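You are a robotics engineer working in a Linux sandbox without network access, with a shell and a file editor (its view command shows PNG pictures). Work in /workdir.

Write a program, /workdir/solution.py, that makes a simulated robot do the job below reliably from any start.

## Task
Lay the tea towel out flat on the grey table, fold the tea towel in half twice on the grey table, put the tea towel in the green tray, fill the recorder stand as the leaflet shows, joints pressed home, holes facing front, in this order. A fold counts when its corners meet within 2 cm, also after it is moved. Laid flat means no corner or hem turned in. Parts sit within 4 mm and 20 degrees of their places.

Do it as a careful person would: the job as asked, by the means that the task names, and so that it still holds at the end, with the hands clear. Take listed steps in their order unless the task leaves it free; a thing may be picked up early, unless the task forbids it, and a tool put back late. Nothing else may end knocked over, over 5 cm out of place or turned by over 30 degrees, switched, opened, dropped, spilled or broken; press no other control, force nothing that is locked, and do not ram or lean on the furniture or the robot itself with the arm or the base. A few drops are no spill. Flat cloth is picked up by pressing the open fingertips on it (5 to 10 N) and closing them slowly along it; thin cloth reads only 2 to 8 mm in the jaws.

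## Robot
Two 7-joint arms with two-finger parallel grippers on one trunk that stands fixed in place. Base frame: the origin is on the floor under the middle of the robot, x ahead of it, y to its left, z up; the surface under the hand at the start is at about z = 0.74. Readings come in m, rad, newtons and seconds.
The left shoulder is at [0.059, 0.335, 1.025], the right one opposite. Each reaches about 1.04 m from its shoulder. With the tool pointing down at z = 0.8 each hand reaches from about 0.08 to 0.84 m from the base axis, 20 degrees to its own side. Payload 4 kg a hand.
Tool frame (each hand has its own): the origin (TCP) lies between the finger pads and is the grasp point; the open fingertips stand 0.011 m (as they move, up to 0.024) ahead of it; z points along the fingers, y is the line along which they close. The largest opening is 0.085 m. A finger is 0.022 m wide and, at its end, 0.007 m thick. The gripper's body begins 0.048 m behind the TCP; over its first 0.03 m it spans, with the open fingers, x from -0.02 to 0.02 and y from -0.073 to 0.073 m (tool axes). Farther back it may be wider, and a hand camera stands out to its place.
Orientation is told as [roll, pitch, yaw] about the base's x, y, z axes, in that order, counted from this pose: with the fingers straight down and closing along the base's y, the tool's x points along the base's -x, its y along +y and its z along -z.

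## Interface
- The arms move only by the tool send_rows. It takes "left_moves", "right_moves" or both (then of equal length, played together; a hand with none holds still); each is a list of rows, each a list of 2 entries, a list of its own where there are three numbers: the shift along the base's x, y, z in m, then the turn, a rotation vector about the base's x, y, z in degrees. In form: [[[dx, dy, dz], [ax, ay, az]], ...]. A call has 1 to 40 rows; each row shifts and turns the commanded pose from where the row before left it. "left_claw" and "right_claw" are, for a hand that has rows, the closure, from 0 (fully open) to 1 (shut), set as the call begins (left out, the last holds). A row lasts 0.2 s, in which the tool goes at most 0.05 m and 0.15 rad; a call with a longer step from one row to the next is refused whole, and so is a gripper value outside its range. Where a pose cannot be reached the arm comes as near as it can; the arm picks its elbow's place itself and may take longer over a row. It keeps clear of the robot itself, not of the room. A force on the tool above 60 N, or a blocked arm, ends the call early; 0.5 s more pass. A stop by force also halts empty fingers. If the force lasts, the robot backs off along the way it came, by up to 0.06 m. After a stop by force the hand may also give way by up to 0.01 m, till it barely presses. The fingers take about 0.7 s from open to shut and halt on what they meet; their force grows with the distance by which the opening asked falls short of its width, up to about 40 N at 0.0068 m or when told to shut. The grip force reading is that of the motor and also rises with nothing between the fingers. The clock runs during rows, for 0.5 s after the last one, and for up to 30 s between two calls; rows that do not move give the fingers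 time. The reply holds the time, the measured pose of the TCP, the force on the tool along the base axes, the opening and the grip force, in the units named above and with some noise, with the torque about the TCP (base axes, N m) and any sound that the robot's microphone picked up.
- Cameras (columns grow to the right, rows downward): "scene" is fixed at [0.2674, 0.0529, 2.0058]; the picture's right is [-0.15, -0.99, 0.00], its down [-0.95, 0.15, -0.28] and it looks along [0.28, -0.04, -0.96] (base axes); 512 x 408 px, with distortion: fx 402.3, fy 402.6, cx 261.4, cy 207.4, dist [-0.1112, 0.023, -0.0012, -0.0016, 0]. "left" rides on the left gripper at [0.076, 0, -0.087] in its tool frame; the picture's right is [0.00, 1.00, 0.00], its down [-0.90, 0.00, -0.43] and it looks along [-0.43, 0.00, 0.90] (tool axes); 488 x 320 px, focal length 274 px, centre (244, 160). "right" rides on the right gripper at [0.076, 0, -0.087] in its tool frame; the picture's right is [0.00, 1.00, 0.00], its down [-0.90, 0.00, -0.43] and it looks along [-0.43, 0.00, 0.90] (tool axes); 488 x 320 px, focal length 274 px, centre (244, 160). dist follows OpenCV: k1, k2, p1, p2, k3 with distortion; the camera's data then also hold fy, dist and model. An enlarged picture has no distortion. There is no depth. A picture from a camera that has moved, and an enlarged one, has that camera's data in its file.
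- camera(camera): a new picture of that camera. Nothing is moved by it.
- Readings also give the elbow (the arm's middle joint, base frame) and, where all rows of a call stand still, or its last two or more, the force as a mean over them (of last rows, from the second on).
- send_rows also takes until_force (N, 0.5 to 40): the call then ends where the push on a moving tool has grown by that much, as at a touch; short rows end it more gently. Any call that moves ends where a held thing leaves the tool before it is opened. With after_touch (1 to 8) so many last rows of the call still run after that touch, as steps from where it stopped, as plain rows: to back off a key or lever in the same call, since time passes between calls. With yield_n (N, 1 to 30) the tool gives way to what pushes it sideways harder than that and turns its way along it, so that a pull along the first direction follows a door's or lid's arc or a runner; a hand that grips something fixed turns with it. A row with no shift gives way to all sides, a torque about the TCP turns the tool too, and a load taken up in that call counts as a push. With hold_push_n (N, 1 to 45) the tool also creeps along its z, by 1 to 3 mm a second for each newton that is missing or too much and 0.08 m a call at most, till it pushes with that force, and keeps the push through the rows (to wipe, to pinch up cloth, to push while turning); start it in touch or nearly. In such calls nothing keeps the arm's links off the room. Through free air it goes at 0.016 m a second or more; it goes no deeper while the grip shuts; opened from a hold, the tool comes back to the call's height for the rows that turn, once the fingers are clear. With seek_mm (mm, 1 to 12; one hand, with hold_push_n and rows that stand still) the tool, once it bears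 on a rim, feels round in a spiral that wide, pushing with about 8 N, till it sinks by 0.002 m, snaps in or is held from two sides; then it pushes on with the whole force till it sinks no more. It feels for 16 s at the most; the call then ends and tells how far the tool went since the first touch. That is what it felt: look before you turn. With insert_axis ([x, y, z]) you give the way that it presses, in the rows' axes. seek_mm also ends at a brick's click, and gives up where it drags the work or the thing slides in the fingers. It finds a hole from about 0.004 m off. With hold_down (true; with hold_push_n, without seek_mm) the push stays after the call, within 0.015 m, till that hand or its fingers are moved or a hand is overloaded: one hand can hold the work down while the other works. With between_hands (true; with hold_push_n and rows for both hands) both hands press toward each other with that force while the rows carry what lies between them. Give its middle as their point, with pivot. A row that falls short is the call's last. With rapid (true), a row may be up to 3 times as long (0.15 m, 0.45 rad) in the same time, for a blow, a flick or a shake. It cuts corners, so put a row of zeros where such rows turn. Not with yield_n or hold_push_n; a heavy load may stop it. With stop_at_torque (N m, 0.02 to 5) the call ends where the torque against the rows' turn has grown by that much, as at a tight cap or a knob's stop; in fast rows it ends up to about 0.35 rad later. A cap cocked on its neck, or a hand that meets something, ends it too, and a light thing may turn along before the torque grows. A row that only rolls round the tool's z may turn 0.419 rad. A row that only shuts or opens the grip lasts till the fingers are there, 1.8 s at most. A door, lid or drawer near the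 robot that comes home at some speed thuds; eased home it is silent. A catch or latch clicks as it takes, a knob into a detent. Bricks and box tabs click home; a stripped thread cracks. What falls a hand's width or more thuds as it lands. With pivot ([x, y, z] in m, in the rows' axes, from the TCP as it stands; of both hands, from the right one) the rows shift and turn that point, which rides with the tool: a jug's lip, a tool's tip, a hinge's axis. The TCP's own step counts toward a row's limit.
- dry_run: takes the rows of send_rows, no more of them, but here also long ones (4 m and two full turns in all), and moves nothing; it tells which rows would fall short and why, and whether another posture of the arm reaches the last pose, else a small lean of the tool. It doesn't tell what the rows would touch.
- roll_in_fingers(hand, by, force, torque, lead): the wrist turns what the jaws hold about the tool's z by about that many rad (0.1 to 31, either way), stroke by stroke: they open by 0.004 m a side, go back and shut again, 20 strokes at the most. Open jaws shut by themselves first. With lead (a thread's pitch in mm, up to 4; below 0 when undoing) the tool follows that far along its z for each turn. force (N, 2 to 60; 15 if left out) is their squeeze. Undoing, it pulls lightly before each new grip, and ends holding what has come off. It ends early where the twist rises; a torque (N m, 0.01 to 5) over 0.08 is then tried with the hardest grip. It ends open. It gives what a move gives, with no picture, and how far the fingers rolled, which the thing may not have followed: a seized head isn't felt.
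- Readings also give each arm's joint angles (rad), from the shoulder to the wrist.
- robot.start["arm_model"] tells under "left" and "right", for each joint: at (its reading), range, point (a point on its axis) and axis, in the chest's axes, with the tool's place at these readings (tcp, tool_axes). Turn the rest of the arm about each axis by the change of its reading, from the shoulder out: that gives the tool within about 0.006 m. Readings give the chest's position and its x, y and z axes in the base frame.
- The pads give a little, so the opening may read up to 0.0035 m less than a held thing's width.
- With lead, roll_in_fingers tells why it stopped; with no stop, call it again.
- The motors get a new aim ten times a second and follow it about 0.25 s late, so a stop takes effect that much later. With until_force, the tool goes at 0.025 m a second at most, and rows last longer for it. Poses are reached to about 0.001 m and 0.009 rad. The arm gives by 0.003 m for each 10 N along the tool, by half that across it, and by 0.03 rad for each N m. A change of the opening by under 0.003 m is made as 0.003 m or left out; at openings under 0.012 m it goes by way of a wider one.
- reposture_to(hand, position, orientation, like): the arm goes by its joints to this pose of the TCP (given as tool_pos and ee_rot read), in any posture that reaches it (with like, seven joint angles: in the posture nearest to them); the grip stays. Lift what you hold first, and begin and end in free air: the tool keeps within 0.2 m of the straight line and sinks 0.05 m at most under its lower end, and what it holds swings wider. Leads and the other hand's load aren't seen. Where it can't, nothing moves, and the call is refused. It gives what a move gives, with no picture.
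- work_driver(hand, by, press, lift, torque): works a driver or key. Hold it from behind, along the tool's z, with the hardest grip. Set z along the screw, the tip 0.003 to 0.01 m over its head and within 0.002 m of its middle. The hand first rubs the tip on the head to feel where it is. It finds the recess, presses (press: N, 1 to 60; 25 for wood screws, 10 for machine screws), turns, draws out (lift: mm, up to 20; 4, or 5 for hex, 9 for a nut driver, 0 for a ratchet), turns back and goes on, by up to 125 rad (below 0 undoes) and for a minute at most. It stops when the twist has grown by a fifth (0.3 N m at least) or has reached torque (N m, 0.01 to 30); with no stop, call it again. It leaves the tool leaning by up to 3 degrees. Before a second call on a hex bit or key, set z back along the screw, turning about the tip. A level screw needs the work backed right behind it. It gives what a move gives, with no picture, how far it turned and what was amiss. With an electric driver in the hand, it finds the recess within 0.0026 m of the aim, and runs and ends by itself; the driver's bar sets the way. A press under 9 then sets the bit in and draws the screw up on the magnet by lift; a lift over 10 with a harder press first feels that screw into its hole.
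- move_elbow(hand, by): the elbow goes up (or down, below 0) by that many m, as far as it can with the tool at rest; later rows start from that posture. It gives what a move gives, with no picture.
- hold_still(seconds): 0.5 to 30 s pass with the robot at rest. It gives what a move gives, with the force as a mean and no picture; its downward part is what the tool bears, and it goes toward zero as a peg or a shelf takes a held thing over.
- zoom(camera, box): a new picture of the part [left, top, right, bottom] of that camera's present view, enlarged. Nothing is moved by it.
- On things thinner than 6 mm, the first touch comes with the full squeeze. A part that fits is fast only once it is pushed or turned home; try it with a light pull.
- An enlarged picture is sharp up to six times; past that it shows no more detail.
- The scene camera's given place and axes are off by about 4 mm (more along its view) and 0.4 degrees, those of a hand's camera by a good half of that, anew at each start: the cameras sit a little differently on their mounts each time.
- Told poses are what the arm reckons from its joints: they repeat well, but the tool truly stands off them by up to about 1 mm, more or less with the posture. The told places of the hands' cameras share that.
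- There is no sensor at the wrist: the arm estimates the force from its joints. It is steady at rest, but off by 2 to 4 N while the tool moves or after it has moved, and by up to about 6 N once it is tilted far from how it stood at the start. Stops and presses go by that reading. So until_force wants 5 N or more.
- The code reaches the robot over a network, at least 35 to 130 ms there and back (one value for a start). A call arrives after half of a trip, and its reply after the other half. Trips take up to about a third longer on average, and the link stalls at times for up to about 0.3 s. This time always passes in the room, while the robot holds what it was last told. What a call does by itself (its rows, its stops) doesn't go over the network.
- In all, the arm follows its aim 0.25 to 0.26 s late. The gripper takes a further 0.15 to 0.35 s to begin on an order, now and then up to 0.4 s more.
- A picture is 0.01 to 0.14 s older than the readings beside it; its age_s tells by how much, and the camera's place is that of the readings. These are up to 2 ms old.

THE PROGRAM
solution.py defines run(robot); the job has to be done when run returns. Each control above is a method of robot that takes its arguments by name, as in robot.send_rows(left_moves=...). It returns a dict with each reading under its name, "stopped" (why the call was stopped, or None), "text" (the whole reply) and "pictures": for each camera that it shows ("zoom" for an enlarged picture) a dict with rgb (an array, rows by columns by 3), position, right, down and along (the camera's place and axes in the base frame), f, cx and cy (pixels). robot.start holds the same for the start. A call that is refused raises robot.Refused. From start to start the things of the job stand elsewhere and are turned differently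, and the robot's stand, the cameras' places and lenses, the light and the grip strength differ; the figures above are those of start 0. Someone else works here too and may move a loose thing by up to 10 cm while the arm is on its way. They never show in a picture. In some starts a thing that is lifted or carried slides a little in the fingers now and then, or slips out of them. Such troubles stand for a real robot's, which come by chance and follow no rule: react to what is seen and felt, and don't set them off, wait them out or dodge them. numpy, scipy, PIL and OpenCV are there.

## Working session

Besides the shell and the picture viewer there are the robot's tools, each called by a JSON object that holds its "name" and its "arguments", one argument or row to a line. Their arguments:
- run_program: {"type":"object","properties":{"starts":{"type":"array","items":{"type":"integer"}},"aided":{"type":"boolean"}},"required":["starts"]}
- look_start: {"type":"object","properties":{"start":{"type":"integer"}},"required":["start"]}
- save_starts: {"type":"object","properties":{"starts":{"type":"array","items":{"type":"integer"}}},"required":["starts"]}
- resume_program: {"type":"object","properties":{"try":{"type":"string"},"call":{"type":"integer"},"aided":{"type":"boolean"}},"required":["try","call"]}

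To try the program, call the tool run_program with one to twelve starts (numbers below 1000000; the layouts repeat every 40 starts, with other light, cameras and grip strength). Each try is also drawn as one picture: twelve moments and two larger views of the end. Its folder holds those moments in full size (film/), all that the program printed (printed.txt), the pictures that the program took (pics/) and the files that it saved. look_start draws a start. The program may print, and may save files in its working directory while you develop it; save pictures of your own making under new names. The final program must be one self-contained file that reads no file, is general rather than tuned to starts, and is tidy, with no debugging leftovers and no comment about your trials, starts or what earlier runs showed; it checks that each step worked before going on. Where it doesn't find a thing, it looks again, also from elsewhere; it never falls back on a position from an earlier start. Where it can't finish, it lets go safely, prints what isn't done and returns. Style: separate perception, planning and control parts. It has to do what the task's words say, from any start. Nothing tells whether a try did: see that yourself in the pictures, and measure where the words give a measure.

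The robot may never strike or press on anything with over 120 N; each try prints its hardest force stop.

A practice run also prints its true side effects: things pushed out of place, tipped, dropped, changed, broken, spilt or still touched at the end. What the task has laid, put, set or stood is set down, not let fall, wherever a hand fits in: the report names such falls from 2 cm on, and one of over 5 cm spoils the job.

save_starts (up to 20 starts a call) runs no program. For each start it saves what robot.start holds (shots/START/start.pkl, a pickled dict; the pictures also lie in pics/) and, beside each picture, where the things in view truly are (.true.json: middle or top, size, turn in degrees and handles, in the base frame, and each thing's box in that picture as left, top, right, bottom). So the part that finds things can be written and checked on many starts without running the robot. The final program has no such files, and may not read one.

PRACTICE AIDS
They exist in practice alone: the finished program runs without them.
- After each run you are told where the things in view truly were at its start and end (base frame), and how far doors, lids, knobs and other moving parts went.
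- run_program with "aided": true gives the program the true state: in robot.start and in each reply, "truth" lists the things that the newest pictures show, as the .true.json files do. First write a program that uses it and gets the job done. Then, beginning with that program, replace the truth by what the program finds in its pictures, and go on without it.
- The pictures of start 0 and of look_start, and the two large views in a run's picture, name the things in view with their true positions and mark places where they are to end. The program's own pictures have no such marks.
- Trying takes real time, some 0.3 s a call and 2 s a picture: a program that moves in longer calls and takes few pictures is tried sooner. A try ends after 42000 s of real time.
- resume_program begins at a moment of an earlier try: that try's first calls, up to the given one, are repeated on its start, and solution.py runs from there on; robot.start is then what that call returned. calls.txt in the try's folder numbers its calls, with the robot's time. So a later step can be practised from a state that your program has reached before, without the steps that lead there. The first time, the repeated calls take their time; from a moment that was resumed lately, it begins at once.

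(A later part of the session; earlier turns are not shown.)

```bash
cd /workdir && cat src/60_cloth.py
```

```text
FINGERTIP = 0.022
TOUCH_Z = TABLE_Z + 0.029
PINCH_OPENING = 0.052
CORNER_INSET = 0.045
HEM_INSET = 0.035
CREASE_INSET = {'left': 0.022, 'right': 0.013}
CREASE_OPENING = 0.044
RIDGE = 0.014
SCOOP_OPENING = 0.072
SCOOP_LEAN = 45
NIP_OPENING = 0.036
DRAG_OPENING = 0.066
TIP_INSET = 0.018
HEM_MARGIN = 0.028
OFF_EDGE = 0.022
ELBOW_ROOM = 0.25
TOUCHING = TOUCH_Z - TABLE_Z - FINGERTIP


@dataclass(eq=False)
class Stack:
    """The folded towel: how far it may jut out over the table's edge, and how deep its corners are gripped there."""
    size: np.ndarray
    layers: int
    overhang: float
    depth: float


HALF, QUARTER = Stack(HALF_SIZE, 2, 0.022, 0.019), Stack(QUARTER_SIZE, 4, 0.025, 0.025)


def towel_lane(scene):
    """The frame, on the table's front edge, of a strip beside the stand and the leaflet that takes the open towel."""
    table = scene.table
    things = ((scene.stand, STAND_SIZE), (scene.leaflet, LEAFLET_SIZE + 0.02), (scene.board, BOARD_SIZE + 0.08))
    free_from = max(table.local(frame.corners(size))[:, 1].max() for frame, size in things)
    spare = table.local(tray_berth(table).origin)[1] - TRAY_SIZE[1] / 2 - TOWEL_SIZE[1] - free_from
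    for margin in np.minimum((0.07, 0.055, 0.04), spare / 2):
        lane = Frame(table.world([-TABLE_SIZE[0] / 2, free_from + margin + TOWEL_SIZE[1] / 2]), table.angle)
        if length(lane.world(TOWEL_SIZE * [1, -0.42]) - SHOULDER['right'][:2]) < 0.77:
            break
    return lane


def tray_berth(table):
    """Where the tray waits, at the table's left end, while the towel needs the room."""
    x, y = (TABLE_SIZE - TRAY_SIZE - [0.07, 0.03]) / 2
    return Frame(table.world([np.clip(0.73 - table.world([0, y])[0], -x, x), y]), table.angle)


def tray_slide(frames):
    """Poses of the left hand on the tray's left rim, all with one lean, for the tray in each of the frames."""
    for lean in sorted(range(-30, 45, 2), key=abs):
        poses = [Pose(at_height(frame.world([0, TRAY_SIZE[1] / 2 - 0.0015]), TRAY_RIM_Z + 0.007), frame.angle + 180,
                      lean * heading(frame.angle)) for frame in frames]
        if all(in_reach('left', pose) and in_reach('left', pose.backed(0.05)) for pose in poses):
            return poses
    raise Trouble('the tray is out of reach')


def arm_balls(hand, pose, opening):
    """Balls that fill the forearm and the hand, save the fingertips."""
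    balls = hand_balls(opening)
    return np.concatenate([placed(balls[balls[:, 2] < -0.01], pose), forearm_balls(hand, pose)])


def room_for(hand, pose, opening, obstacles):
    """The clearance of the arm in the pose and on the way down to it."""
    balls = arm_balls(hand, pose, opening)
    return clearance(np.concatenate([balls, balls - 0.07 * np.r_[pose.axes[:, 2], 0]]), obstacles)


def room_between(leg, opening):
    left, right = (arm_balls(hand, leg[hand], opening) for hand in HANDS)
    return float((np.linalg.norm(left[:, None, :3] - right[:, :3], axis=2) - left[:, 3:] - right[:, 3]).min())


def beside(left, right):
    """The left hand's pose, moved aside as far as the right arm needs to come and go."""
    return left.shifted([0, max(0, ELBOW_ROOM - (left.p[1] - right.p[1]))])


def pinch_pose(hand, place, yaw, obstacles=(), near_lean=0):
    """A pose with both fingertips on the table, either side of the place; None if there is none."""
    for more in sorted(range(-44, 45, 2), key=abs):
        pose = Pose(at_height(place, TOUCH_Z), yaw, (near_lean + more) * heading(yaw))
        if in_reach(hand, pose) and room_for(hand, pose, PINCH_OPENING, obstacles) > 0.008:
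            return pose
    return None


def tip_pose(hand, point, yaw, obstacles=(), ways=(0,), near_lean=0):
    """A pose with the shut fingertips at the point, leaned no more than need be; None if there is none."""
    outward = bearing(np.asarray(point) - SHOULDER[hand])
    for lean, way in itertools.product(sorted(range(-50, 71, 2), key=abs), ways):
        pose = Pose(point, yaw, lean * heading(outward + way) + near_lean * heading(yaw)).backed(FINGERTIP)
        if in_reach(hand, pose) and (not obstacles or room_for(hand, pose, 0, obstacles) > 0.01):
            return pose
    return None


def hem_line(lane):
    """How far along the lane a hem may lie for the hands to stand nearly upright on its corners."""
    return next((x for x in np.arange(0.38, 0.28, -0.01) if length(lane.world([x, -0.12]) - SHOULDER['right'][:2]) < 0.73), 0.28)


@dataclass(eq=False)
class Grip:
    """A pinch at the towel's edge: the pose, the way into the cloth, and that way, the yaw and the lean in the lane."""
    pose: Pose
    inward: float
    laid_inward: float
    laid_yaw: float
    lean: float

    @property
    def place(self):
        """Where the fingertips meet."""
        return self.pose.backed(-FINGERTIP).p[:2] + PINCH_OPENING / 2 * heading(self.inward)


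def edge_grip(hand, corner, laid_inward, laid_yaw, obstacles):
    inset, lean = (HEM_INSET, 20) if corner.sharp is None else (CORNER_INSET, 0)
    pose = pinch_pose(hand, corner.tip + inset * heading(corner.inward), laid_yaw + wrap(corner.inward - laid_inward), obstacles, lean)
    return pose and Grip(pose, corner.inward, laid_inward, laid_yaw, lean)


@dataclass(eq=False)
class Hem:
    """Two tips of the towel, by the hand that takes each; `facing` is 1 for a far hem and -1 for a near one."""
    corners: dict
    facing: int
    merit: float
    whole: bool

    @property
    def span(self):
        return length(self.corners['left'].tip - self.corners['right'].tip)

    @property
    def surer(self):
        """The hand whose tip is more likely a true corner."""
        return max(HANDS, key=lambda hand: self.corners[hand].sharp - 0.1 * SIDE[hand])

    @property
    def frame(self):
        """The middle between the tips, facing away from the robot."""
        left, right = (self.corners[hand].tip for hand in HANDS)
        return Frame((left + right) / 2, wrap(bearing(left - right) - 90))

    def is_pleated(self):
        return self.span < 0.275 and sum(corner.sharp for corner in self.corners.values()) > 1.1

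    def place_on(self, lane):
        """How far along the lane it lies, and how far askew."""
        return lane.local(self.frame.origin)[0], wrap(self.frame.angle - lane.angle)

    def ends_open(self, towel, lane):
        """Whether it is the end of a towel that lies more or less open along the lane."""
        return towel.openness > 0.5 and abs(self.place_on(lane)[1]) < 30

    def lies_ready(self, towel, lane):
        return self.ends_open(towel, lane) and self.place_on(lane)[0] < hem_line(lane) + 0.07

    def diagonal(self, hand):
        """The way into the cloth from a corner of the straight hem, in its frame."""
        return -SIDE[hand] * (90 + 45 * self.facing)

    def home(self, lane):
        """Its frame when the towel lies open on the lane."""
        return Frame(lane.world([HEM_MARGIN + TOWEL_SIZE[0] * (self.facing > 0), 0]), lane.angle)

    def has_room(self, goal):
        """Whether drawing the hem to the goal takes it away from the rest of the towel."""
        if self.whole:
            return self.facing * goal.local(self.frame.origin)[0] < 0.06
        x, y = goal.local(self.corners[self.surer].tip)
        return self.facing * x < 0.04 and SIDE[self.surer] * y + self.facing * x < 0.02

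    def making_room(self, goal, centre, turn):
        """Where the towel's centre has to go, as it is turned, for the hem to have room."""
        point, place = (self.frame.origin, [0, 0]) if self.whole else (self.corners[self.surer].tip, [-0.05 * self.facing, 0])
        return goal.world(place) - Frame(np.zeros(2), turn).world(point - centre)

    def grips(self, towel, obstacles):
        """Pinches along the corners' diagonals, or on the hem short of a corner that is hidden; None if there is no room."""
        grips = {}
        for hand, corner in self.corners.items():
            if self.whole or hand == self.surer:
                grips[hand] = edge_grip(hand, corner, self.diagonal(hand), 180 - 45 * self.facing * SIDE[hand], obstacles)
            else:
                place = towel.along_hem(self.corners[self.surer], -SIDE[hand] * self.facing)
                grips[hand] = edge_grip(hand, place, 90 + 90 * self.facing, 180 + 90 * SIDE[hand], obstacles)
        if None in grips.values():
            return None
        shut = {hand: grip.pose.shifted(PINCH_OPENING / 2 * heading(grip.inward)) for hand, grip in grips.items()}
        return grips if room_between(shut, 0) > 0.003 else None

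    def straightening(self, goal, obstacles):
        """Legs for fingertips that press on the sure corners and draw the hem straight near the goal; None if there are none."""
        goals = (Frame(goal.world([0, aside]), goal.angle) for aside in (0, -0.02, 0.02))
        return next(filter(None, (self.drawing(goal, obstacles) for goal in goals)), None)

    def drawing(self, goal, obstacles):
        start, ways = self.frame, {}
        for hand in HANDS if self.whole else [self.surer]:
            corner, inward = self.corners[hand], self.diagonal(hand)
            inset, turn = TIP_INSET + min(corner.height, 0.02) / 2, np.clip(wrap(start.angle + inward - corner.inward), -50, 50)
            ways[hand] = np.linspace((*start.local(corner.tip + inset * heading(corner.inward)), 180 - turn),
                                     (*([0, SIDE[hand] * TOWEL_SIZE[1] / 2] + inset * heading(inward)), 180), 5)
        legs = []
        for i, (*place, angle) in enumerate(np.linspace((*start.origin, start.angle), (*goal.origin, goal.angle), 5)):
            legs.append({hand: tip_pose(hand, at_height(Frame(np.array(place), angle).world(way[i, :2]), TABLE_Z + TOUCHING),
                                        angle + way[i, 2], obstacles, (0, -30, 30)) for hand, way in ways.items()})
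        return None if any(None in leg.values() or (self.whole and room_between(leg, 0) < 0.03) for leg in legs) else legs

    def stroking(self, hand, obstacles):
        """Legs for an upright fingertip that strokes its end of the hem outward while the other holds it; None if there are none."""
        def pose(own, out):
            place = self.frame.world([-0.013 * self.facing, SIDE[own] * out])
            return tip_pose(own, at_height(place, TABLE_Z + TOUCHING), self.frame.angle + 180 + 90 * SIDE[own], obstacles, (0, -30, 30))

        held = np.clip(self.span / 2 - 0.022, 0.056, 0.08)
        legs = [{OTHER[hand]: pose(OTHER[hand], held), hand: pose(hand, 0.056)}, {hand: pose(hand, TOWEL_SIZE[1] - self.span / 2)}]
        return legs if all(own and length(own.lean) < 13 for leg in legs for own in leg.values()) else None


def short_hems(towel, lane):
    """The likeliest far hem and near hem on the table, by the way they face."""
    hems = []
    for first, last, merit, whole in towel.hems:
        hem = Hem({'left': last, 'right': first}, 1, merit + 2 * whole, whole)
        if abs(wrap(hem.frame.angle - lane.angle - 15)) > 90:
            hem = replace(hem, corners={'left': first, 'right': last}, facing=-1)
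        if lane.local([first.tip, last.tip])[:, 0].max() > 0.008:
            hems.append(replace(hem, merit=hem.merit - (abs(wrap(hem.frame.angle - lane.angle - 25)) > 80)))
    return {hem.facing: hem for hem in sorted(hems, key=lambda hem: hem.merit)}


def any_corner(towel, lane, obstacles):
    """A grip on the most corner-like tip that a hand can pinch and carry, by that hand."""
    corners = sorted(towel.corners().values(), key=lambda corner: -corner.sharp)
    for corner, hand, laid_yaw in itertools.product(corners, HANDS, (90, 270)):
        grips = {hand: edge_grip(hand, corner, 180, laid_yaw, obstacles)}
        if grips[hand] and laying(grips, 1, lane):
            return grips
    raise Trouble('no corner of the towel can be reached')


def ironing(sheet, corner, obstacles, height=0.001, sweep=0.06):
    """Legs for fingertips that go out along a corner's diagonal, just clear of the cloth; None if there are none."""
    hand, tip = HANDS[corner // 2], sheet.corners[corner]
    inward = bearing(unit(sheet.corners[[corner - 1, corner - 3]] - tip).sum(0))
    poses = [tip_pose(hand, at_height(tip + inset * heading(inward), TABLE_Z + TOUCHING), 180 + wrap(inward + 90, 90), obstacles,
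                      (0, -30, 30)) for inset in (sweep, 0.004)]
    return None if None in poses else [{hand: pose.shifted(UP * (height + 0.011 * heading(length(pose.lean))[1]))} for pose in poses]


def squaring(towel, obstacles):
    """Legs for two fingertips that stretch the shorter diagonal, farther than it springs back; None if there are none."""
    skew = towel.skew()
    left, right = towel.sheet().corners[[1, 3] if skew > 0 else [0, 2]]
    along, legs = unit(left - right), []
    for inset in (0.045, 0.045 - 0.35 * (abs(skew) + 0.01)):
        legs.append({hand: tip_pose(hand, at_height(corner - SIDE[hand] * inset * along, TABLE_Z + TOUCHING), 180, obstacles,
                                    (0, -30, 30)) for hand, corner in zip(HANDS, (left, right))})
    return None if any(None in leg.values() for leg in legs) else legs


def dragging(start, goal, turn, obstacles):
    """Legs for one open hand that presses on cloth, slides it to the goal and turns it; None if there are none."""
    options = []
    for hand, yaw in itertools.product(HANDS, range(60, 301, 30)):
        way = np.linspace((*start, yaw - turn / 2), (*goal, yaw + turn / 2), 5)
        poses = [pinch_pose(hand, row[:2], row[2], obstacles) for row in way]
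        if None not in poses:
            effort = max(length(pose.lean) for pose in poses) + abs(yaw - 180) / 30 + 5 * (hand == 'right')
            options.append((effort, [{hand: pose} for pose in poses]))
    return min(options, key=lambda option: option[0])[1] if options else None


def holding(frame, height, grips, obstacles):
    """Poses on a frame's y axis, tipped about it no more than need be; `grips` holds each hand's y, yaw and lean along y."""
    for pitch in sorted(range(-36, 37, 3), key=abs) if height > TOUCHING else [0]:
        leg = {}
        for hand, (y, yaw, lean) in grips.items():
            pose = Pose(at_height(frame.world([0, y]), TABLE_Z + FINGERTIP + height), frame.angle + yaw, lean * frame.axes[1])
            leg[hand] = Pose.of(pose.p, turned(at_height(frame.axes[1], 0.0), pitch) @ pose.axes, pose.yaw)
        if all(in_reach(*item) for item in leg.items()) and (len(leg) == 1 or room_between(leg, DRAG_OPENING) > 0.02) \
                and all(room_for(*item, DRAG_OPENING, obstacles) > 0.012 for item in leg.items()):
            return leg
    return None


def folding(sheet, lane, obstacles):
    """Legs that take up the ends of the middle line, let the halves hang, and draw them onto the lane over the table's edge."""
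    crease, hang = sheet.frame, HALF_SIZE[0] - RIDGE
    inward = -0.07 * crease.axes[0] * (crease.origin[0] > 0.5)
    across = np.linspace((*(crease.origin + inward), crease.angle), (*lane.world([-OFF_EDGE, 0]), lane.angle), 5)
    end = max(hang + 0.04, 0.49 - lane.origin[0])
    way = [(-OFF_EDGE, 0.014), (end - 0.01, 0.012), (end, 0.03)]
    stations = [(crease, TOUCHING), (crease, 0.05), *((Frame(row[:2], row[2]), hang + 0.025) for row in across),
                *((Frame(lane.world([x, 0]), lane.angle), height) for x, height in way)]
    for right_lean, left_lean, left_yaw in itertools.product((0, 8, 16), (0, -8, 8), (270, 90)):
        legs = []
        for frame, height in stations:
            left, right = (sheet.size[1] / 2 - CREASE_INSET[hand] - 0.002 * (height > TOUCHING) for hand in HANDS)
            legs.append(holding(frame, height, {'left': (left, left_yaw, left_lean), 'right': (-right, 270, right_lean)}, obstacles))
        if None not in legs:
            return legs
    raise Trouble('the middle of the towel is out of reach')


def side_pose(hand, frame, point, roll=0, lean=SCOOP_LEAN, opening=0):
    """A hand that leans in from its own side of a frame, with its lower fingertip at a point: x, y and height.

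    It leans farther than asked where its wrist would come too near the shoulder.
    """
    for more in range(16):
        pose = Pose(at_height(frame.world(point[:2]), TABLE_Z + point[2]), frame.angle + 180 + SIDE[hand] * roll,
                    -SIDE[hand] * (lean + more) * frame.axes[1])
        pose = pose.shifted(pose.axes @ [0, SIDE[hand] * opening / 2, -finger_reach(opening)])
        if wrist_span(hand, pose) > 0.285:
            break
    return pose


def ledge(table, from_y):
    """The first place, going left along the table's front edge, at which the left hand can get under a corner that juts out."""
    for y in np.linspace(from_y, 0.32, 16):
        frame = Frame(table.world([-TABLE_SIZE[0] / 2, y]), table.angle)
        if length(side_pose('left', frame, (-QUARTER.overhang, -0.015, 0)).lean) < SCOOP_LEAN + 3.5:
            break
    return frame


def at_ledge(edge, stack):
    """The middle of a folded towel whose near left corner juts out at the ledge."""
    return edge.world(stack.size[::-1] * [0.5, -0.5] - [stack.overhang, 0])


def scooping(edge, depth):
    """Poses that lift an overhanging corner on the lower finger, and poses by opening that shut the upper finger on it."""
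    under, low = -0.002 - 0.66 * depth, -0.028
    way = [(-0.02, y, height) for y, height in ((0.018, 0.05), (0.018, low), (under, low), (under, 0.009), (-depth, 0.009))]
    held = (-0.008, -depth, 0.009)
    return ([side_pose('left', edge, point, opening=SCOOP_OPENING) for point in way + [held]],
            {opening: side_pose('left', edge, held, opening=opening) for opening in (0.054, 0.037, 0.022, 0.01, 0)})


def turning(half, goal, holder, obstacles):
    """Legs that slide the halved towel round, the left hand pressing on it and the right one, at `holder`, gripping its crease."""
    legs = []
    for *origin, angle in np.linspace((*half.origin, half.angle), (*goal.origin, goal.angle), 7):
        frame = Frame(np.array(origin), angle)
        right = Pose.of(at_height(frame.world(half.local(holder.p)), holder.p[2]), turned(UP, angle - half.angle) @ holder.axes)
        legs.append({'left': pinch_pose('left', frame.world([0, 0.105]), angle + 270, obstacles), 'right': right})
    if any(leg['left'] is None for leg in legs):
        raise Trouble('the halved towel cannot be turned')
    return legs


def flipping(edge, tips, ends):
    """Legs that turn the near end of the towel over onto the far one; the fingertips go from `tips` to the x in `ends`."""
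    way = [(0.07, 0.035, 40, 5), (0.28, 0.083, 75, 18), (0.54, 0.126, 100, 26), (0.8, 0.098, 130, 32), (0.95, 0.052, 158, 37),
           (1, 0.018, 176, 40)]
    return [{hand: side_pose(hand, edge, (x + part * (ends[hand] - x), y - SIDE[hand] * (0.001 + 0.008 * heading(roll)[1]), height),
                             roll, SCOOP_LEAN if hand == 'left' else lean) for hand, (x, y) in tips.items()}
            for part, height, roll, lean in way]


def pitched(hand, pose, axis):
    """The pose, tipped about a level axis through its fingertips no more than the arm needs."""
    for pitch in range(0, 70, 2):
        option = Pose.of(pose.backed(-FINGERTIP).p, turned(at_height(axis, 0.0), -pitch) @ pose.axes, pose.yaw).backed(FINGERTIP)
        if wrist_span(hand, option) < 0.7:
            return option
    raise Trouble('the tray is out of reach')


def nipping(edge, corner):
    """The right hand's pose astride the overhanging end of the second crease."""
    x, y = edge.local(corner) + [0.026, 0.016]
    return Pose(at_height(edge.world([max(x, 0.002) - NIP_OPENING / 2, y]), TOUCH_Z + 0.005), edge.angle + 90)


def stowing(edge, tips, shift):
    """Legs that lift the folded towel by its hems, held at `tips`, till it hangs, and lay it down again `shift` away."""
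    way = [(0, 0.02, 0.05, 25), (0, 0.09, 0.14, 60), (0, 0.16, 0.19, 80), (0, 0.18, 0.245, 80), (1, 0.2, 0.245, 80),
           (1, 0.205, 0.2, 80), (1, 0.125, 0.17, 70), (1, 0.065, 0.13, 55), (1, 0.022, 0.075, 30), (1, 0, 0.025, 0)]
    legs = []
    for part, ahead, height, roll in way:
        left, right = (tips[hand] + part * shift + [ahead, 0] for hand in HANDS)
        behind = (right[0] - left[0]) * heading(-roll)
        poses = {'left': side_pose('left', edge, (*left, height), roll, 33),
                 'right': Pose(at_height(edge.world([left[0] + behind[0], right[1] + 0.004]), TABLE_Z + height + behind[1]),
                               edge.angle + 90).backed(FINGERTIP)}
        legs.append({hand: pitched(hand, pose, edge.axes[1]) for hand, pose in poses.items()})
    return legs


def laying(grips, facing, lane):
    """Legs that lift the grips until the towel hangs free, and lay it the way that the hem faces; None if there are none.

    Where a part of the hem hangs loose beyond a grip, the hands drift the other way, so that it trails.
    """
    places = [grip.place for grip in grips.values()]
    width = length(places[0] - places[-1])
    drift = sum(SIDE[hand] * (width / 2 - 0.1) for hand, grip in grips.items() if grip.lean)

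    def pose(hand, lean, x, height):
        place = lane.world([x, SIDE[hand] * width / 2 + drift * max(1 - height / 0.13, -1)])
        yaw = lane.angle + grips[hand].laid_yaw
        return tip_pose(hand, at_height(place, TABLE_Z + height), yaw, near_lean=lean) if height else pinch_pose(hand, place, yaw, (), lean)

    if facing > 0:
        x = hem_line(lane) - 0.05
        way = [(x - 0.06, 0.22), (x - 0.12, 0.4), (-OFF_EDGE, 0.4), *np.linspace((-OFF_EDGE, 0.27), (x - 0.08, 0.05), 4), (x, 0)]
    else:
        way = [(0.16, 0.22), (0.3, 0.4), (0.52, 0.38), *np.linspace((0.45, 0.31), (0.18, 0.05), 4), (0.11, 0)]
    for apart in (0, 4, 8, 12, 18):
        leans = {hand: grip.lean - apart * SIDE[hand] * np.sign(heading(grip.laid_yaw)[1]) for hand, grip in grips.items()}
        legs = [{hand: pose(hand, lean, *station) for hand, lean in leans.items()} for station in way]
        if all(None not in leg.values() and (len(leg) == 1 or room_between(leg, 0) > 0) for leg in legs):
            return legs
    return None
```

```bash
cd /workdir && cat src/00_head.py src/70_arms.py src/75_survey.py src/99_run.py src/55_scene.py
```

```text
"""Folds the tea towel into the tray, then fills the recorder stand.

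The file has three parts: perception (pictures to poses), planning (poses to
hand poses, no robot calls) and control (the moves, each with its check).
Lengths are in metres, angles in degrees, places in the base frame.
"""
import contextlib
import functools
import itertools
from dataclasses import dataclass, field, replace

import cv2
import numpy as np
from scipy import ndimage, optimize
from scipy.spatial.transform import Rotation
import os, sys, pickle, time  # DBG
LOG = open('log.txt', 'a') if os.path.basename(os.path.dirname(os.getcwd())) == 'runs' else sys.stdout  # DBG
def log(*a): print(*[np.round(x, 4).tolist() if isinstance(x, (np.ndarray, float)) else x for x in a], file=LOG, flush=True)  # DBG
KEEP = []  # DBG

HANDS = ('left', 'right')
SIDE = {'left': 1, 'right': -1}
OTHER = {'left': 'right', 'right': 'left'}
UP = np.array([0.0, 0.0, 1.0])
TABLE_Z = 0.74
TABLE_SIZE = np.array([0.64, 1.2])
TRAY_SIZE = np.array([0.28, 0.225])
TRAY_RIM_Z = TABLE_Z + 0.03


class Trouble(Exception):
    """A step did not work."""


def heading(degrees):
    return np.array([np.cos(np.radians(degrees)), np.sin(np.radians(degrees))])


def bearing(vector):
    return float(np.degrees(np.arctan2(vector[1], vector[0])))


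def wrap(degrees, half=180.0):
    return (degrees + half) % (2 * half) - half


def length(vector):
    return float(np.linalg.norm(vector))


def unit(vector):
    vector = np.asarray(vector, float)
    return vector / (np.linalg.norm(vector, axis=-1, keepdims=True) + 1e-12)


def at_height(points, z):
    points = np.asarray(points, float)[..., :2]
    return np.concatenate([points, np.broadcast_to(z, points.shape[:-1])[..., None]], -1)


def turned(axis, degrees):
    return Rotation.from_rotvec(np.asarray(axis, float) * degrees, degrees=True).as_matrix()


def outside(*gaps):
    """Signed distance from a shape that is bounded in several directions at right angles."""
    gaps = np.array(gaps)
    return np.linalg.norm(np.maximum(gaps, 0), axis=0) + np.minimum(gaps.max(0), 0)


@dataclass(eq=False)
class Frame:
    """A place and a direction on the table."""
    origin: np.ndarray
    angle: float

    @property
    def axes(self):
        return np.array([heading(self.angle), heading(self.angle + 90)])

    def world(self, local):
        return self.origin + np.asarray(local, float) @ self.axes

    def local(self, points):
        return (np.asarray(points, float)[..., :2] - self.origin) @ self.axes.T

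    def corners(self, size):
        return self.world(np.array([[1, 1], [-1, 1], [-1, -1], [1, -1]]) * np.asarray(size) / 2)



# ============================================================================
# Control
# ============================================================================

STILL = [[0, 0, 0], [0, 0, 0]]


class Arms:
    """Moves the hands through poses and takes their pictures."""

    def __init__(self, robot):
        self.robot, self.now = robot, robot.start
        self.mount = {hand: np.zeros(6) for hand in HANDS}
        self.grey = {hand: None for hand in HANDS}
        self.samples = {hand: [] for hand in HANDS}
        self.chains = {hand: Chain(robot.start['arm_model'][hand], robot.start['chest position']) for hand in HANDS}
        self.walls = room_blocks(Frame(np.array([1.0, 0.12]), 0))
        self.heard = ''
        self.calls = 0  # DBG

    def call(self, control, **arguments):
        try:
            return control(**arguments)
        except self.robot.Refused as refusal:
            raise Trouble(f'the robot refused: {refusal}') from refusal

    def pose(self, hand):
        axes = Rotation.from_euler('xyz', self.now[hand + '_ee_rot']).as_matrix() @ DOWN_AXES
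        pose = Pose.of(self.now[hand + '_tool_pos'], axes)
        roll = np.degrees(self.now[hand + '_joint angles'][6])
        return Pose.of(pose.p, axes, middle_yaw(hand, pose) - SIDE[hand] * roll)

    def gap(self, hand):
        return self.now[hand + '_finger_gap']

    def force(self, hand):
        return np.array(self.now[hand + '_ft_force'])

    def rows(self, legs, step):
        """Rows that take the hands together through legs, each a dict of poses by hand."""
        at = {hand: self.pose(hand) for hand in legs[0]}
        rows = {hand: [] for hand in at}
        for leg in legs:
            count = int(max(max(length(leg[h].p - at[h].p) / step, at[h].turn_to(leg[h]) / 8) for h in at)) + 1
            for hand in at:
                way = [at[hand].toward(leg[hand], t) for t in np.linspace(0, 1, count + 1)]
                rows[hand] += [[(b.p - a.p).tolist(), Rotation.from_matrix(b.axes @ a.axes.T).as_rotvec(degrees=True).tolist()]
                               for a, b in zip(way, way[1:])]
            at = leg
        return rows

    def send(self, rows, opening=None, **options):
        for first in range(0, len(next(iter(rows.values()))), 40):
            moves = {hand + '_moves': own[first:first + 40] for hand, own in rows.items()}
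            claws = {hand + '_claw': float(np.clip(1 - opening / WIDEST, 0, 1)) for hand in rows if opening is not None}
            self.now = self.call(self.robot.send_rows, **moves, **claws, **options)
            self.heard += str(self.now.get('heard') or '')
            self.calls += 1; self.truth = {**getattr(self, 'truth', {}), **{t['name']: t for t in self.now.get('truth') or []}}  # DBG
            log(f"   #{self.calls} t{self.now['time_s']:.0f}", *[f"{h[0]}{self.pose(h)} F{self.now[h + '_ft_force']} g{self.gap(h)} e{np.round(self.now[h + '_elbow'], 2).tolist()}" for h in rows], *options.values(), self.now.get('heard', ''), (self.now['stopped'] or '').split(':')[-1][:50], *[l for l in self.now['text'].splitlines() if 'leant' in l or 'first touch' in l])  # DBG
            if getattr(self, 'watch', 0): log('      C', *[(np.array(t['own_corners']) * 1000 - [0, 0, 740]).round().astype(int).tolist() + [t['top_z']] for t in self.now.get('truth') or [] if t['name'] == 'tea towel'])  # DBG
            if self.now['stopped']:
                break
        return self.now['stopped']

    def move(self, *legs, step=0.045, rest=0, **options):
        """Moves through the legs; returns why the move was stopped, if it was."""
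        return self.send({hand: rows + [STILL] * rest for hand, rows in self.rows(legs, step).items()}, **options)

    def arrived(self, leg, within=0.006):
        return all(length(self.pose(hand).p - pose.p) < within and self.pose(hand).turn_to(pose) < 600 * within
                   for hand, pose in leg.items())

    def go(self, *legs, step=0.045, **options):
        """A move through free air that has to arrive; an elbow that swings aside is raised on the way."""
        rows, raised = self.rows(legs, step), False
        while any(rows.values()):
            safe = {hand: self.chains[hand].safe_rows(self.now[hand + '_joint angles'], own, self.walls)
                    for hand, own in rows.items()}
            hand = min(safe, key=safe.get)
            count = max(safe[hand], raised)
            if count and self.send({hand: own[:count] for hand, own in rows.items()}, **options):
                raise Trouble(self.now['stopped'])
            rows = {hand: own[count:] for hand, own in rows.items()}
            if rows[hand]:
                self.raise_elbow(hand)
                raised = True
        if not self.arrived(legs[-1]):
            if not self.arrived(legs[-1], 0.03) or self.move(legs[-1], step=step) or not self.arrived(legs[-1]):
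                log('SHORT', legs[-1], [l for l in self.now['text'].splitlines() if 'short' in l])  # DBG
                raise Trouble('a hand did not get where it was sent')

    def raise_elbow(self, hand):
        pose = dict(position=self.now[hand + '_tool_pos'], orientation=self.now[hand + '_ee_rot'])
        with contextlib.suppress(Trouble):
            for angles in self.chains[hand].untwisting(self.now[hand + '_joint angles']):
                self.calls += 1; t0 = self.now['time_s']; q0 = self.now[hand + '_joint angles']  # DBG
                self.now = self.call(self.robot.reposture_to, hand=hand, like=angles.tolist(), **pose)
                log('   elbow', hand, q0[2], angles[2], np.abs(angles - self.now[hand + '_joint angles']).max(), 'dev', length(self.chains[hand].joints((angles + q0) / 2)[0][7] - self.chains[hand].joints(angles)[0][7]), self.now['time_s'] - t0)  # DBG

    def stay(self, hands, rows=1, **options):
        return self.send({hand: [STILL] * rows for hand in hands}, **options)

    def tune(self, hand, pictures):
        """Learns from these pictures and earlier ones how a camera sits and how it shows grey."""
        self.samples[hand] = self.samples[hand][:5] + pictures
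        self.mount[hand] = mount_error(self.samples[hand])
        self.grey[hand] = table_grey(self.samples[hand][:5])

    def tuned(self, hand, data):
        return Picture(data, self.mount[hand], self.grey[hand])

    def picture(self, hand):
        reply = self.call(self.robot.camera, camera=hand)
        self.keep(hand, reply)  # DBG
        return self.tuned(hand, reply['pictures'][hand])

    def close_up(self, hand, target, size):
        """An enlarged picture that shows at least `size` about the target."""
        seen = (self.pose(hand).local(target) - CAMERA_IN_TOOL) @ turned([0, -1, 0], CAMERA_TILT)
        half = PICTURE_SIZE / 2 * np.clip(FOCAL * size / seen[2] / PICTURE_SIZE[1], 1 / 6, 1)
        middle = np.clip(PICTURE_SIZE / 2 + FOCAL * np.array([seen[1], -seen[0]]) / seen[2], half, PICTURE_SIZE - half)
        reply = self.call(self.robot.zoom, camera=hand, box=[round(value) for value in (*(middle - half), *(middle + half))])
        self.keep(hand, reply)  # DBG
        return self.tuned(hand, reply['pictures']['zoom'])

    def keep(self, hand, reply):  # DBG
        self.calls += 1; self.truth = {**getattr(self, 'truth', {}), **{t['name']: t for t in reply.get('truth') or []}}  # DBG
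        KEEP.append(dict(next(iter(reply['pictures'].values())), hand=hand, call=self.calls, truth=self.truth, mount=self.mount.get(hand), grey=self.grey.get(hand), poses={h: (self.pose(h).p, self.pose(h).yaw, self.pose(h).lean, self.gap(h)) for h in HANDS}))  # DBG


SURVEY_VIEWS = [((0.6, 0.33), 80, 20, 0.48), ((0.6, 0.1), 280, 25, 0.5), ((0.68, 0.28), 180, 0, 0.5),
                ((0.45, 0.28), 180, 0, 0.5)]
SECOND_VIEWS = [((0.62, 0.4), 180, 0, 0.58), ((0.7, 0.16), 180, -8, 0.56), ((0.42, 0.2), 180, 0, 0.58)]
REST = {hand: Pose([0.45, 0.4 * SIDE[hand], 1.13], 180 + 90 * SIDE[hand]) for hand in HANDS}


def look_round(arms, views):
    """Pictures by both hands; each view is given for the left hand, and the right one mirrors it."""
    pictures = {hand: [] for hand in HANDS}
    for (x, y), yaw, tilt, distance in views:
        arms.go({hand: eye([x, y * SIDE[hand], TABLE_Z], 180 + (yaw - 180) * SIDE[hand], tilt, distance) for hand in HANDS})
        for hand in HANDS:
            pictures[hand].append(arms.picture(hand))
    return pictures


def survey(arms):
    """Tunes the hand cameras and finds the table and the large things on it."""
    for hand in HANDS:
        arms.raise_elbow(hand)
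    arms.go({hand: arms.pose(hand).at_z(1.1) for hand in HANDS}, opening=WIDEST)
    pictures = []
    for hand, own in look_round(arms, SURVEY_VIEWS).items():
        arms.tune(hand, own + [Picture(arms.robot.start['pictures'][hand])])
        pictures += [arms.tuned(hand, picture.data) for picture in own]
    for again in (True, False):
        table = find_table(pictures)
        things = [table and find(pictures, table) for find in (find_tray, find_leaflet, find_stand, find_board)]
        log('survey', table, things)  # DBG
        if None not in things:
            arms.walls = room_blocks(table)
            return Scene(table, *things)
        if again:
            pictures = sum(look_round(arms, SECOND_VIEWS).values(), [])
    raise Trouble('the table, tray, leaflet, stand or board was not found')


class Worker:
    """What the two jobs share: getting a hand about the table and looking at things."""

    def __init__(self, arms, scene):
        self.arms, self.scene = arms, scene

    def obstacles(self, hand, but=None):
        return self.scene.obstacles(but) + [OtherHand(self.arms.pose(OTHER[hand]))]

    def travel(self, hand, goal, balls=None, but=None, **options):
        balls = hand_balls(WIDEST) if balls is None else balls
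        way = route(hand, self.arms.pose(hand), goal, balls, self.obstacles(hand, but))
        if way is None:
            raise Trouble('there is no clear way for the hand')
        self.arms.go(*({hand: pose} for pose in way), **options)

    def look(self, hand, target, yaw, tilt, distance, size=None, screens=()):
        """A picture of the target by an empty hand, enlarged to a thing's size if that is given."""
        pose = viewpoint(hand, target, yaw, tilt, distance, self.obstacles(hand), screens)
        if pose is None:
            return None
        self.travel(hand, pose, opening=WIDEST)
        return self.arms.picture(hand) if size is None else self.arms.close_up(hand, target, size)



def park(arms, scene):
    """Takes the empty hands up and away from the work."""
    worker = Worker(arms, scene)
    for hand in HANDS:
        with contextlib.suppress(Trouble):
            worker.travel(hand, REST[hand])


def run(robot):
    arms, undone = Arms(robot), []
    try:
        scene = survey(arms)
        pickle.dump((arms.mount, arms.grey, [(f.origin, f.angle) for f in (scene.table, scene.tray, scene.leaflet, scene.stand, scene.board)]), open('state.pkl', 'wb')); arms.watch = 1  # DBG
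        for job in (TowelJob, RecorderJob):
            undone += job(arms, scene).run()
            park(arms, scene)
            log('NOTE', undone, 'CALLS', arms.calls); arms.watch = 0  # DBG
    except Trouble as trouble:
        undone.append(f'the job was not begun ({trouble})')
    except Exception: import traceback; log(traceback.format_exc())  # DBG
    finally: pickle.dump(KEEP, open('views.pkl', 'wb'))  # DBG
    for line in undone:
        print('Not done:', line)

SEAT_Z = {'rod': STAND_TOP_Z, 'foot': STAND_TOP_Z, 'middle': STAND_TOP_Z + 0.046, 'head': STAND_TOP_Z + 0.202}
LEAFLET_ORDER = [('rod', 'orange')] + [(kind, colour) for kind in ('foot', 'middle', 'head') for colour in COLOURS]


@dataclass(eq=False)
class Scene:
    """What is known of the things on the table."""
    table: Frame
    tray: Frame
    leaflet: Frame
    stand: Frame
    board: Frame
    loose: dict = field(default_factory=dict)
    fitted: list = field(default_factory=list)

    def seat(self, kind, colour):
        """The part as it sits in the stand."""
        return Part(kind, colour, at_height(self.stand.world([SEAT_X[colour], 0]), SEAT_Z[kind]),
                    front=None if kind == 'rod' else at_height(-heading(self.stand.angle), 0.0))

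    def support(self, place):
        """The height of the table, or of the board or stand that lies on it there."""
        for frame, size, top in ((self.board, BOARD_SIZE, BOARD_TOP_Z), (self.stand, STAND_SIZE, STAND_TOP_Z)):
            if box_distance(*frame.local(place), size) < 0.008:
                return top
        return TABLE_Z

    def parts(self, but=None):
        known = {**self.loose, **{key: self.seat(*key) for key in self.fitted}}
        return [part for key, part in known.items() if key != but]

    def search(self, pictures, key, grid):
        """Looks for a loose part in the pictures, away from the things that could be taken for it."""
        places = grid.points.reshape(-1, 2)
        allowed = (box_distance(*self.leaflet.local(places).T, LEAFLET_SIZE) > -0.02) \
            & (box_distance(*self.table.local(places).T, TABLE_SIZE) < 0)
        for other in self.parts(key) + stand_discs(self.stand):
            if other.colour == key[1]:
                allowed &= other.distance(at_height(places, other.middle[2])) > 0.008
        return find_part(pictures, *key, grid, allowed.reshape(grid.shape), self.support)

    def obstacles(self, but=None):
        """All that a hand has to keep clear of, save the table top and the thing named."""
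        things = room_blocks(self.table) + self.parts(but) + [
            Tent(self.leaflet, LEAFLET_SIZE, TABLE_Z + LEAFLET_HEIGHT), Block(self.stand, STAND_SIZE, STAND_TOP_Z),
            Block(self.board, BOARD_SIZE, BOARD_TOP_Z if self.loose or self.fitted else BOARD_TOP_Z + 0.21)]
        things += [Part('peg', 'black', at_height(self.stand.world([x, 0]), STAND_TOP_Z + 0.006)) for x in SEAT_X.values()]
        things += [Part('peg', 'wood', at_height(self.board.world([x, y]), BOARD_TOP_Z))
                   for x in np.arange(-2, 3) * 0.064 for y in (-0.034, 0.034)]
        return things + ([Block(self.tray, TRAY_SIZE, TRAY_RIM_Z)] if but != 'tray' else [])
```

```bash
cd /workdir && cat src/30_towel.py
```

```text
TOWEL_SIZE = np.array([0.39, 0.292])
HALF_SIZE = TOWEL_SIZE * [0.5, 1]
QUARTER_SIZE = TOWEL_SIZE[::-1] / 2
STRIPES = 7
OUTER_STRIPES = (0.024, 0.033)
STRIPE_WIDTH = 0.011
CLOTH_Z = TABLE_Z + 0.002


@dataclass(eq=False)
class Corner:
    """A tip of the towel's outline; `sharp` tells how like a flat corner it is, and is None for a place on a straight hem."""
    tip: np.ndarray
    inward: float
    sharp: float = None
    height: float = 0.0


@dataclass(eq=False)
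class Sheet:
    """Four straight sides fitted to the towel's outline; `fault` is how far the outline strays from them."""
    corners: np.ndarray
    fault: float

    @property
    def middles(self):
        """The middles of the far, left, near and right side."""
        return (self.corners + np.roll(self.corners, 1, 0)) / 2

    @property
    def frame(self):
        """The middle, with its y axis through the middles of the left and right side."""
        _, left, _, right = self.middles
        return Frame((left + right) / 2, bearing(left - right) - 90)

    @property
    def size(self):
        far, left, near, right = self.middles
        return np.array([length(far - near), length(left - right)])

    @property
    def sides(self):
        return np.linalg.norm(self.corners - np.roll(self.corners, 1, 0), axis=1)

    def unbent(self, depth):
        """The sheet with its near side, which droops, where it would be if it were level."""
        far, near = self.corners[[0, 3]], self.corners[[1, 2]]
        return replace(self, corners=np.array([far[0], *(far + depth * unit(near - far)), far[1]]))

    def measures(self, size, less, more):
        """Whether it is a clean oblong whose sides fall short of a size, or exceed it, by no more than given."""
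        over = np.sort(self.sides) - np.sort(np.tile(size, 2))
        return -less < over.min() and over.max() < more and self.fault < 0.8 * less


class Towel:
    """The towel as a picture from above shows it; a second picture gives the heights of its tips."""

    def __init__(self, pictures, frame, aside=None, z=CLOTH_Z, step=0.001):
        self.above, self.aside = pictures[0], aside
        self.grid = Grid(frame, (0.7, 0.7), step)
        self.yellow = mosaic(pictures, self.grid, 'yellow', z)
        cloth = cv2.morphologyEx((self.yellow > 0.5).astype(np.uint8), cv2.MORPH_OPEN, self.grid.disc(0.003))
        joined = cv2.morphologyEx(cloth, cv2.MORPH_CLOSE, self.grid.disc(0.024))
        labels, count = ndimage.label(joined)
        sizes = ndimage.sum(joined, labels, range(count + 1))
        self.mask = ndimage.binary_fill_holes((labels == np.argmax(sizes)) & (joined > 0))
        self.area = self.mask.sum() * step ** 2
        self.openness = self.area / TOWEL_SIZE.prod()
        if self.area > 0.005:
            self.yellow *= cv2.dilate(self.mask.astype(np.uint8), self.grid.disc(0.007))
            line = max(cv2.findContours(self.mask.astype(np.uint8), cv2.RETR_EXTERNAL, cv2.CHAIN_APPROX_NONE)[0], key=len)
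            self.outline = self.grid.world(line[:, 0, ::-1])
            self.centre = self.grid.world(ndimage.center_of_mass(self.mask))

    def sheet(self):
        frame = self.grid.frame
        frame = Frame(self.centre, frame.angle + wrap(cv2.minAreaRect(self.outline.astype(np.float32))[2] - frame.angle, 45))
        points, lines = frame.local(self.outline), []
        scaled = points / np.abs(points).max(0)
        for angle in range(0, 360, 90):
            out, along = heading(angle), heading(angle + 90)
            side = points[scaled @ out > 1.1 * np.abs(scaled @ along)]
            slope, offset = np.polyfit(side @ along, side @ out, 1) if len(side) > 5 else (0, 0)
            lines.append([*(out - slope * along), -offset])
        crossings = np.cross(lines, np.roll(lines, -1, 0))
        corners = frame.world(crossings[:, :2] / crossings[:, 2:])
        rim = np.concatenate([np.linspace(a, b, 200) for a, b in zip(corners, np.roll(corners, 1, 0))])
        apart = np.linalg.norm(rim[:, None] - self.outline, axis=2)
        return Sheet(corners, float(max(apart.min(0).max(), apart.min(1).max())))

    def bluntness(self):
        """How far the cloth falls short of each corner of its sheet."""
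        return np.linalg.norm(self.sheet().corners[:, None] - self.outline, axis=2).min(1)

    def skew(self):
        """How much longer the diagonal from the far left tip is than the other; its tips curl up, and so seem farther out."""
        tips = self.outline[np.argmax(self.sheet().frame.local(self.outline) @ [[1, -1, -1, 1], [1, 1, -1, -1]], 0)]
        return length(tips[0] - tips[2]) - length(tips[1] - tips[3]) - 0.004

    def is_open(self):
        return self.openness > 0.94 and self.sheet().measures(TOWEL_SIZE, 0.04, 0.02)

    def is_flat(self):
        return self.openness > 0.96 and self.sheet().measures(TOWEL_SIZE, 0.012, 0.012)

    def lies_like(self, other):
        """Whether its outline is much the same as that of an earlier view."""
        apart = np.linalg.norm(self.outline[::4, None] - other.outline[::4], axis=2)
        return max(apart.min(0).max(), apart.min(1).max()) < 0.022

    def corner_match(self, frame, turn, stripe):
        """How like a flat corner the cloth looks, with its first stripe that far from the side; 1 at best.

        The frame points inward from the tip; `turn` is 1 where a short hem ends, going anticlockwise, and -1 where it begins.
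        """
        steps = np.arange(-0.011, 0.044, 0.002)
        along, across = np.meshgrid(steps, steps, indexing='ij')
        inside = (along > 0) & (across > 0)
        off_stripe = np.abs(across - stripe) - STRIPE_WIDTH / 2
        yellow = self.grid.read(self.yellow, Frame(frame.origin, frame.angle - 45 * turn).world(np.stack([along, turn * across], -1)))
        near_tip = along + across < 0.024
        faults = [1 - yellow[inside & (off_stripe > 0.001)].mean(), 1 - yellow[inside & near_tip].mean(),
                  yellow[inside & (off_stripe < -0.001)].mean(), yellow[across < 0].mean(), yellow[along < 0].mean()]
        return 1 - float(np.dot(faults, [1, 0.5, 0.5, 1, 1]))

    def raised(self, place):
        """The point on the line of sight through a place at which both pictures show the same cloth."""
        if self.aside is None:
            return at_height(place, CLOTH_Z)
        patch = at_height(Grid(Frame(place, 0), (0.024, 0.024), 0.001).points, CLOTH_Z)
        first, pixels = self.above.sample(self.above.like('yellow'), patch)[0], self.above.pixels(patch)

        def misfit(z):
            second, seen = self.aside.sample(self.aside.like('yellow'), self.above.on_plane(pixels, z))
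            return np.abs(first - second).mean() if seen.all() else 1.0

        return self.above.on_plane(self.above.pixels(at_height(place, CLOTH_Z)), min(np.arange(0, 0.05, 0.002) + TABLE_Z, key=misfit))

    def corner(self, tip, inward, turn):
        fits = []
        for stripe, more in itertools.product(OUTER_STRIPES, (-12, 12)):
            frame = polished(Frame(tip, inward + more), lambda f: self.corner_match(f, turn, stripe), 0.003, 6)[0]
            fits.append((frame if length(frame.origin - tip) < 0.012 else Frame(tip, inward), turn, stripe))
        fit = max(fits, key=lambda fit: self.corner_match(*fit))
        point, inward = self.raised(fit[0].world([0.005, 0])), fit[0].angle
        return Corner(point[:2] - 0.005 * heading(inward), inward, self.corner_match(*fit), point[2] - TABLE_Z)

    def tips(self):
        """The outline's pointed places, as their number in it and their inward direction."""
        line, span = self.outline, int(0.014 / self.grid.step)
        back, ahead = unit(np.roll(line, span, 0) - line), unit(np.roll(line, -span, 0) - line)
        bend = np.degrees(np.arctan2(ahead[:, 0] * back[:, 1] - ahead[:, 1] * back[:, 0], -(back * ahead).sum(1)))
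        bend = ndimage.gaussian_filter1d(bend, 2, mode='wrap')
        peaks = np.flatnonzero((bend == ndimage.maximum_filter1d(bend, 2 * span, mode='wrap')) & (bend > 30))
        return [(i, bearing(ahead[i] - back[i]) + 90) for i in peaks]

    def stripe_ends(self):
        """1 at each place of the outline where a stripe runs out, and below 0 where one runs along it."""
        along = unit(np.roll(self.outline, -6, 0) - np.roll(self.outline, 6, 0))
        white = self.grid.read(self.yellow, self.outline + 0.004 * along[:, ::-1] * [-1, 1]) < 0.5
        marks = np.zeros(len(white))
        for run, in ndimage.find_objects(ndimage.label(white)[0]):
            size = (run.stop - run.start) * self.grid.step
            marks[(run.start + run.stop) // 2] = float(size > 0.003) if size < 0.022 else -size / 0.04
        return marks

    def corners(self):
        """Each tip taken as either end of a short hem, by its number in the outline and that end."""
        return {(i, turn): self.corner(self.outline[i], inward, turn) for i, inward in self.tips() for turn in (-1, 1)}

    def hems(self):
        """Pairs of tips, anticlockwise, with how like the ends of a short hem they are and whether all of it shows."""
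        corners, marks, pairs = self.corners(), self.stripe_ends(), []
        for i, j in itertools.permutations({i for i, _ in corners}, 2):
            first, last = corners[i, -1], corners[j, 1]
            between = np.arange(i, i + (j - i) % len(marks)) % len(marks)
            way, chord = cv2.arcLength(self.outline[between][::5].astype(np.float32), False), length(first.tip - last.tip)
            if 0.105 < chord < 0.32:
                stripes = marks[between].sum()
                merit = first.sharp + last.sharp - 0.2 * abs(stripes - STRIPES) - 10 * max(0, way - 0.31, 0.15 - chord)
                whole = way > 0.25 and merit > (0.65 if stripes > STRIPES - 0.5 and way < 0.307 else 1.28)
                pairs.append((first, last, merit, whole))
        return pairs

    def along_hem(self, corner, turn):
        """A place on the short hem that leads from a corner, well before the outline bends away from it."""
        start = np.argmin(np.linalg.norm(self.outline - corner.tip, axis=1))
        points = self.outline[(start - turn * np.arange(8, 300, 8)) % len(self.outline)]
        chords = np.linalg.norm(points[1:] - points[0], axis=1)
        straight = np.cumsum(np.linalg.norm(np.diff(points, axis=0), axis=1)) < chords + 0.008
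        i = min(np.argmax(chords > np.clip(chords[straight].max() - 0.05, 0.16, 0.22)) + 1, len(points) - 2)
        return Corner(points[i], bearing(points[i + 1] - points[i - 4]) - 90 * turn)



def yellow_places(picture, grid, z):
    yellow = (mosaic([picture], grid, 'yellow', z) > 0.5).astype(np.uint8)
    return grid.frame.local(grid.points[cv2.morphologyEx(yellow, cv2.MORPH_OPEN, grid.disc(0.003)) > 0])


def far_left_corner(picture, frame):
    """How far along the frame's x a lying corner is that was expected at its origin."""
    places = yellow_places(picture, Grid(frame, (0.04, 0.026), 0.001), CLOTH_Z)
    return places[np.argmax(places @ [1, 0.8]), 0] if len(places) else 0.0


def held_corner(picture, pose):
    """How far a held corner stands beyond the middle of the pads, judged by where its hem leaves the fingertips."""
    beyond = np.arange(-0.012, 0.034, 0.001)
    line = pose.world([[(-x, 0, finger_reach(0) + ahead) for x in beyond] for ahead in (0.002, 0.004, 0.006)])
    hem = beyond[picture.sample(picture.like('yellow'), line)[0].mean(0) > 0.5]
    return 0.65 * (hem.max() if len(hem) else 0.016) - 0.001
```

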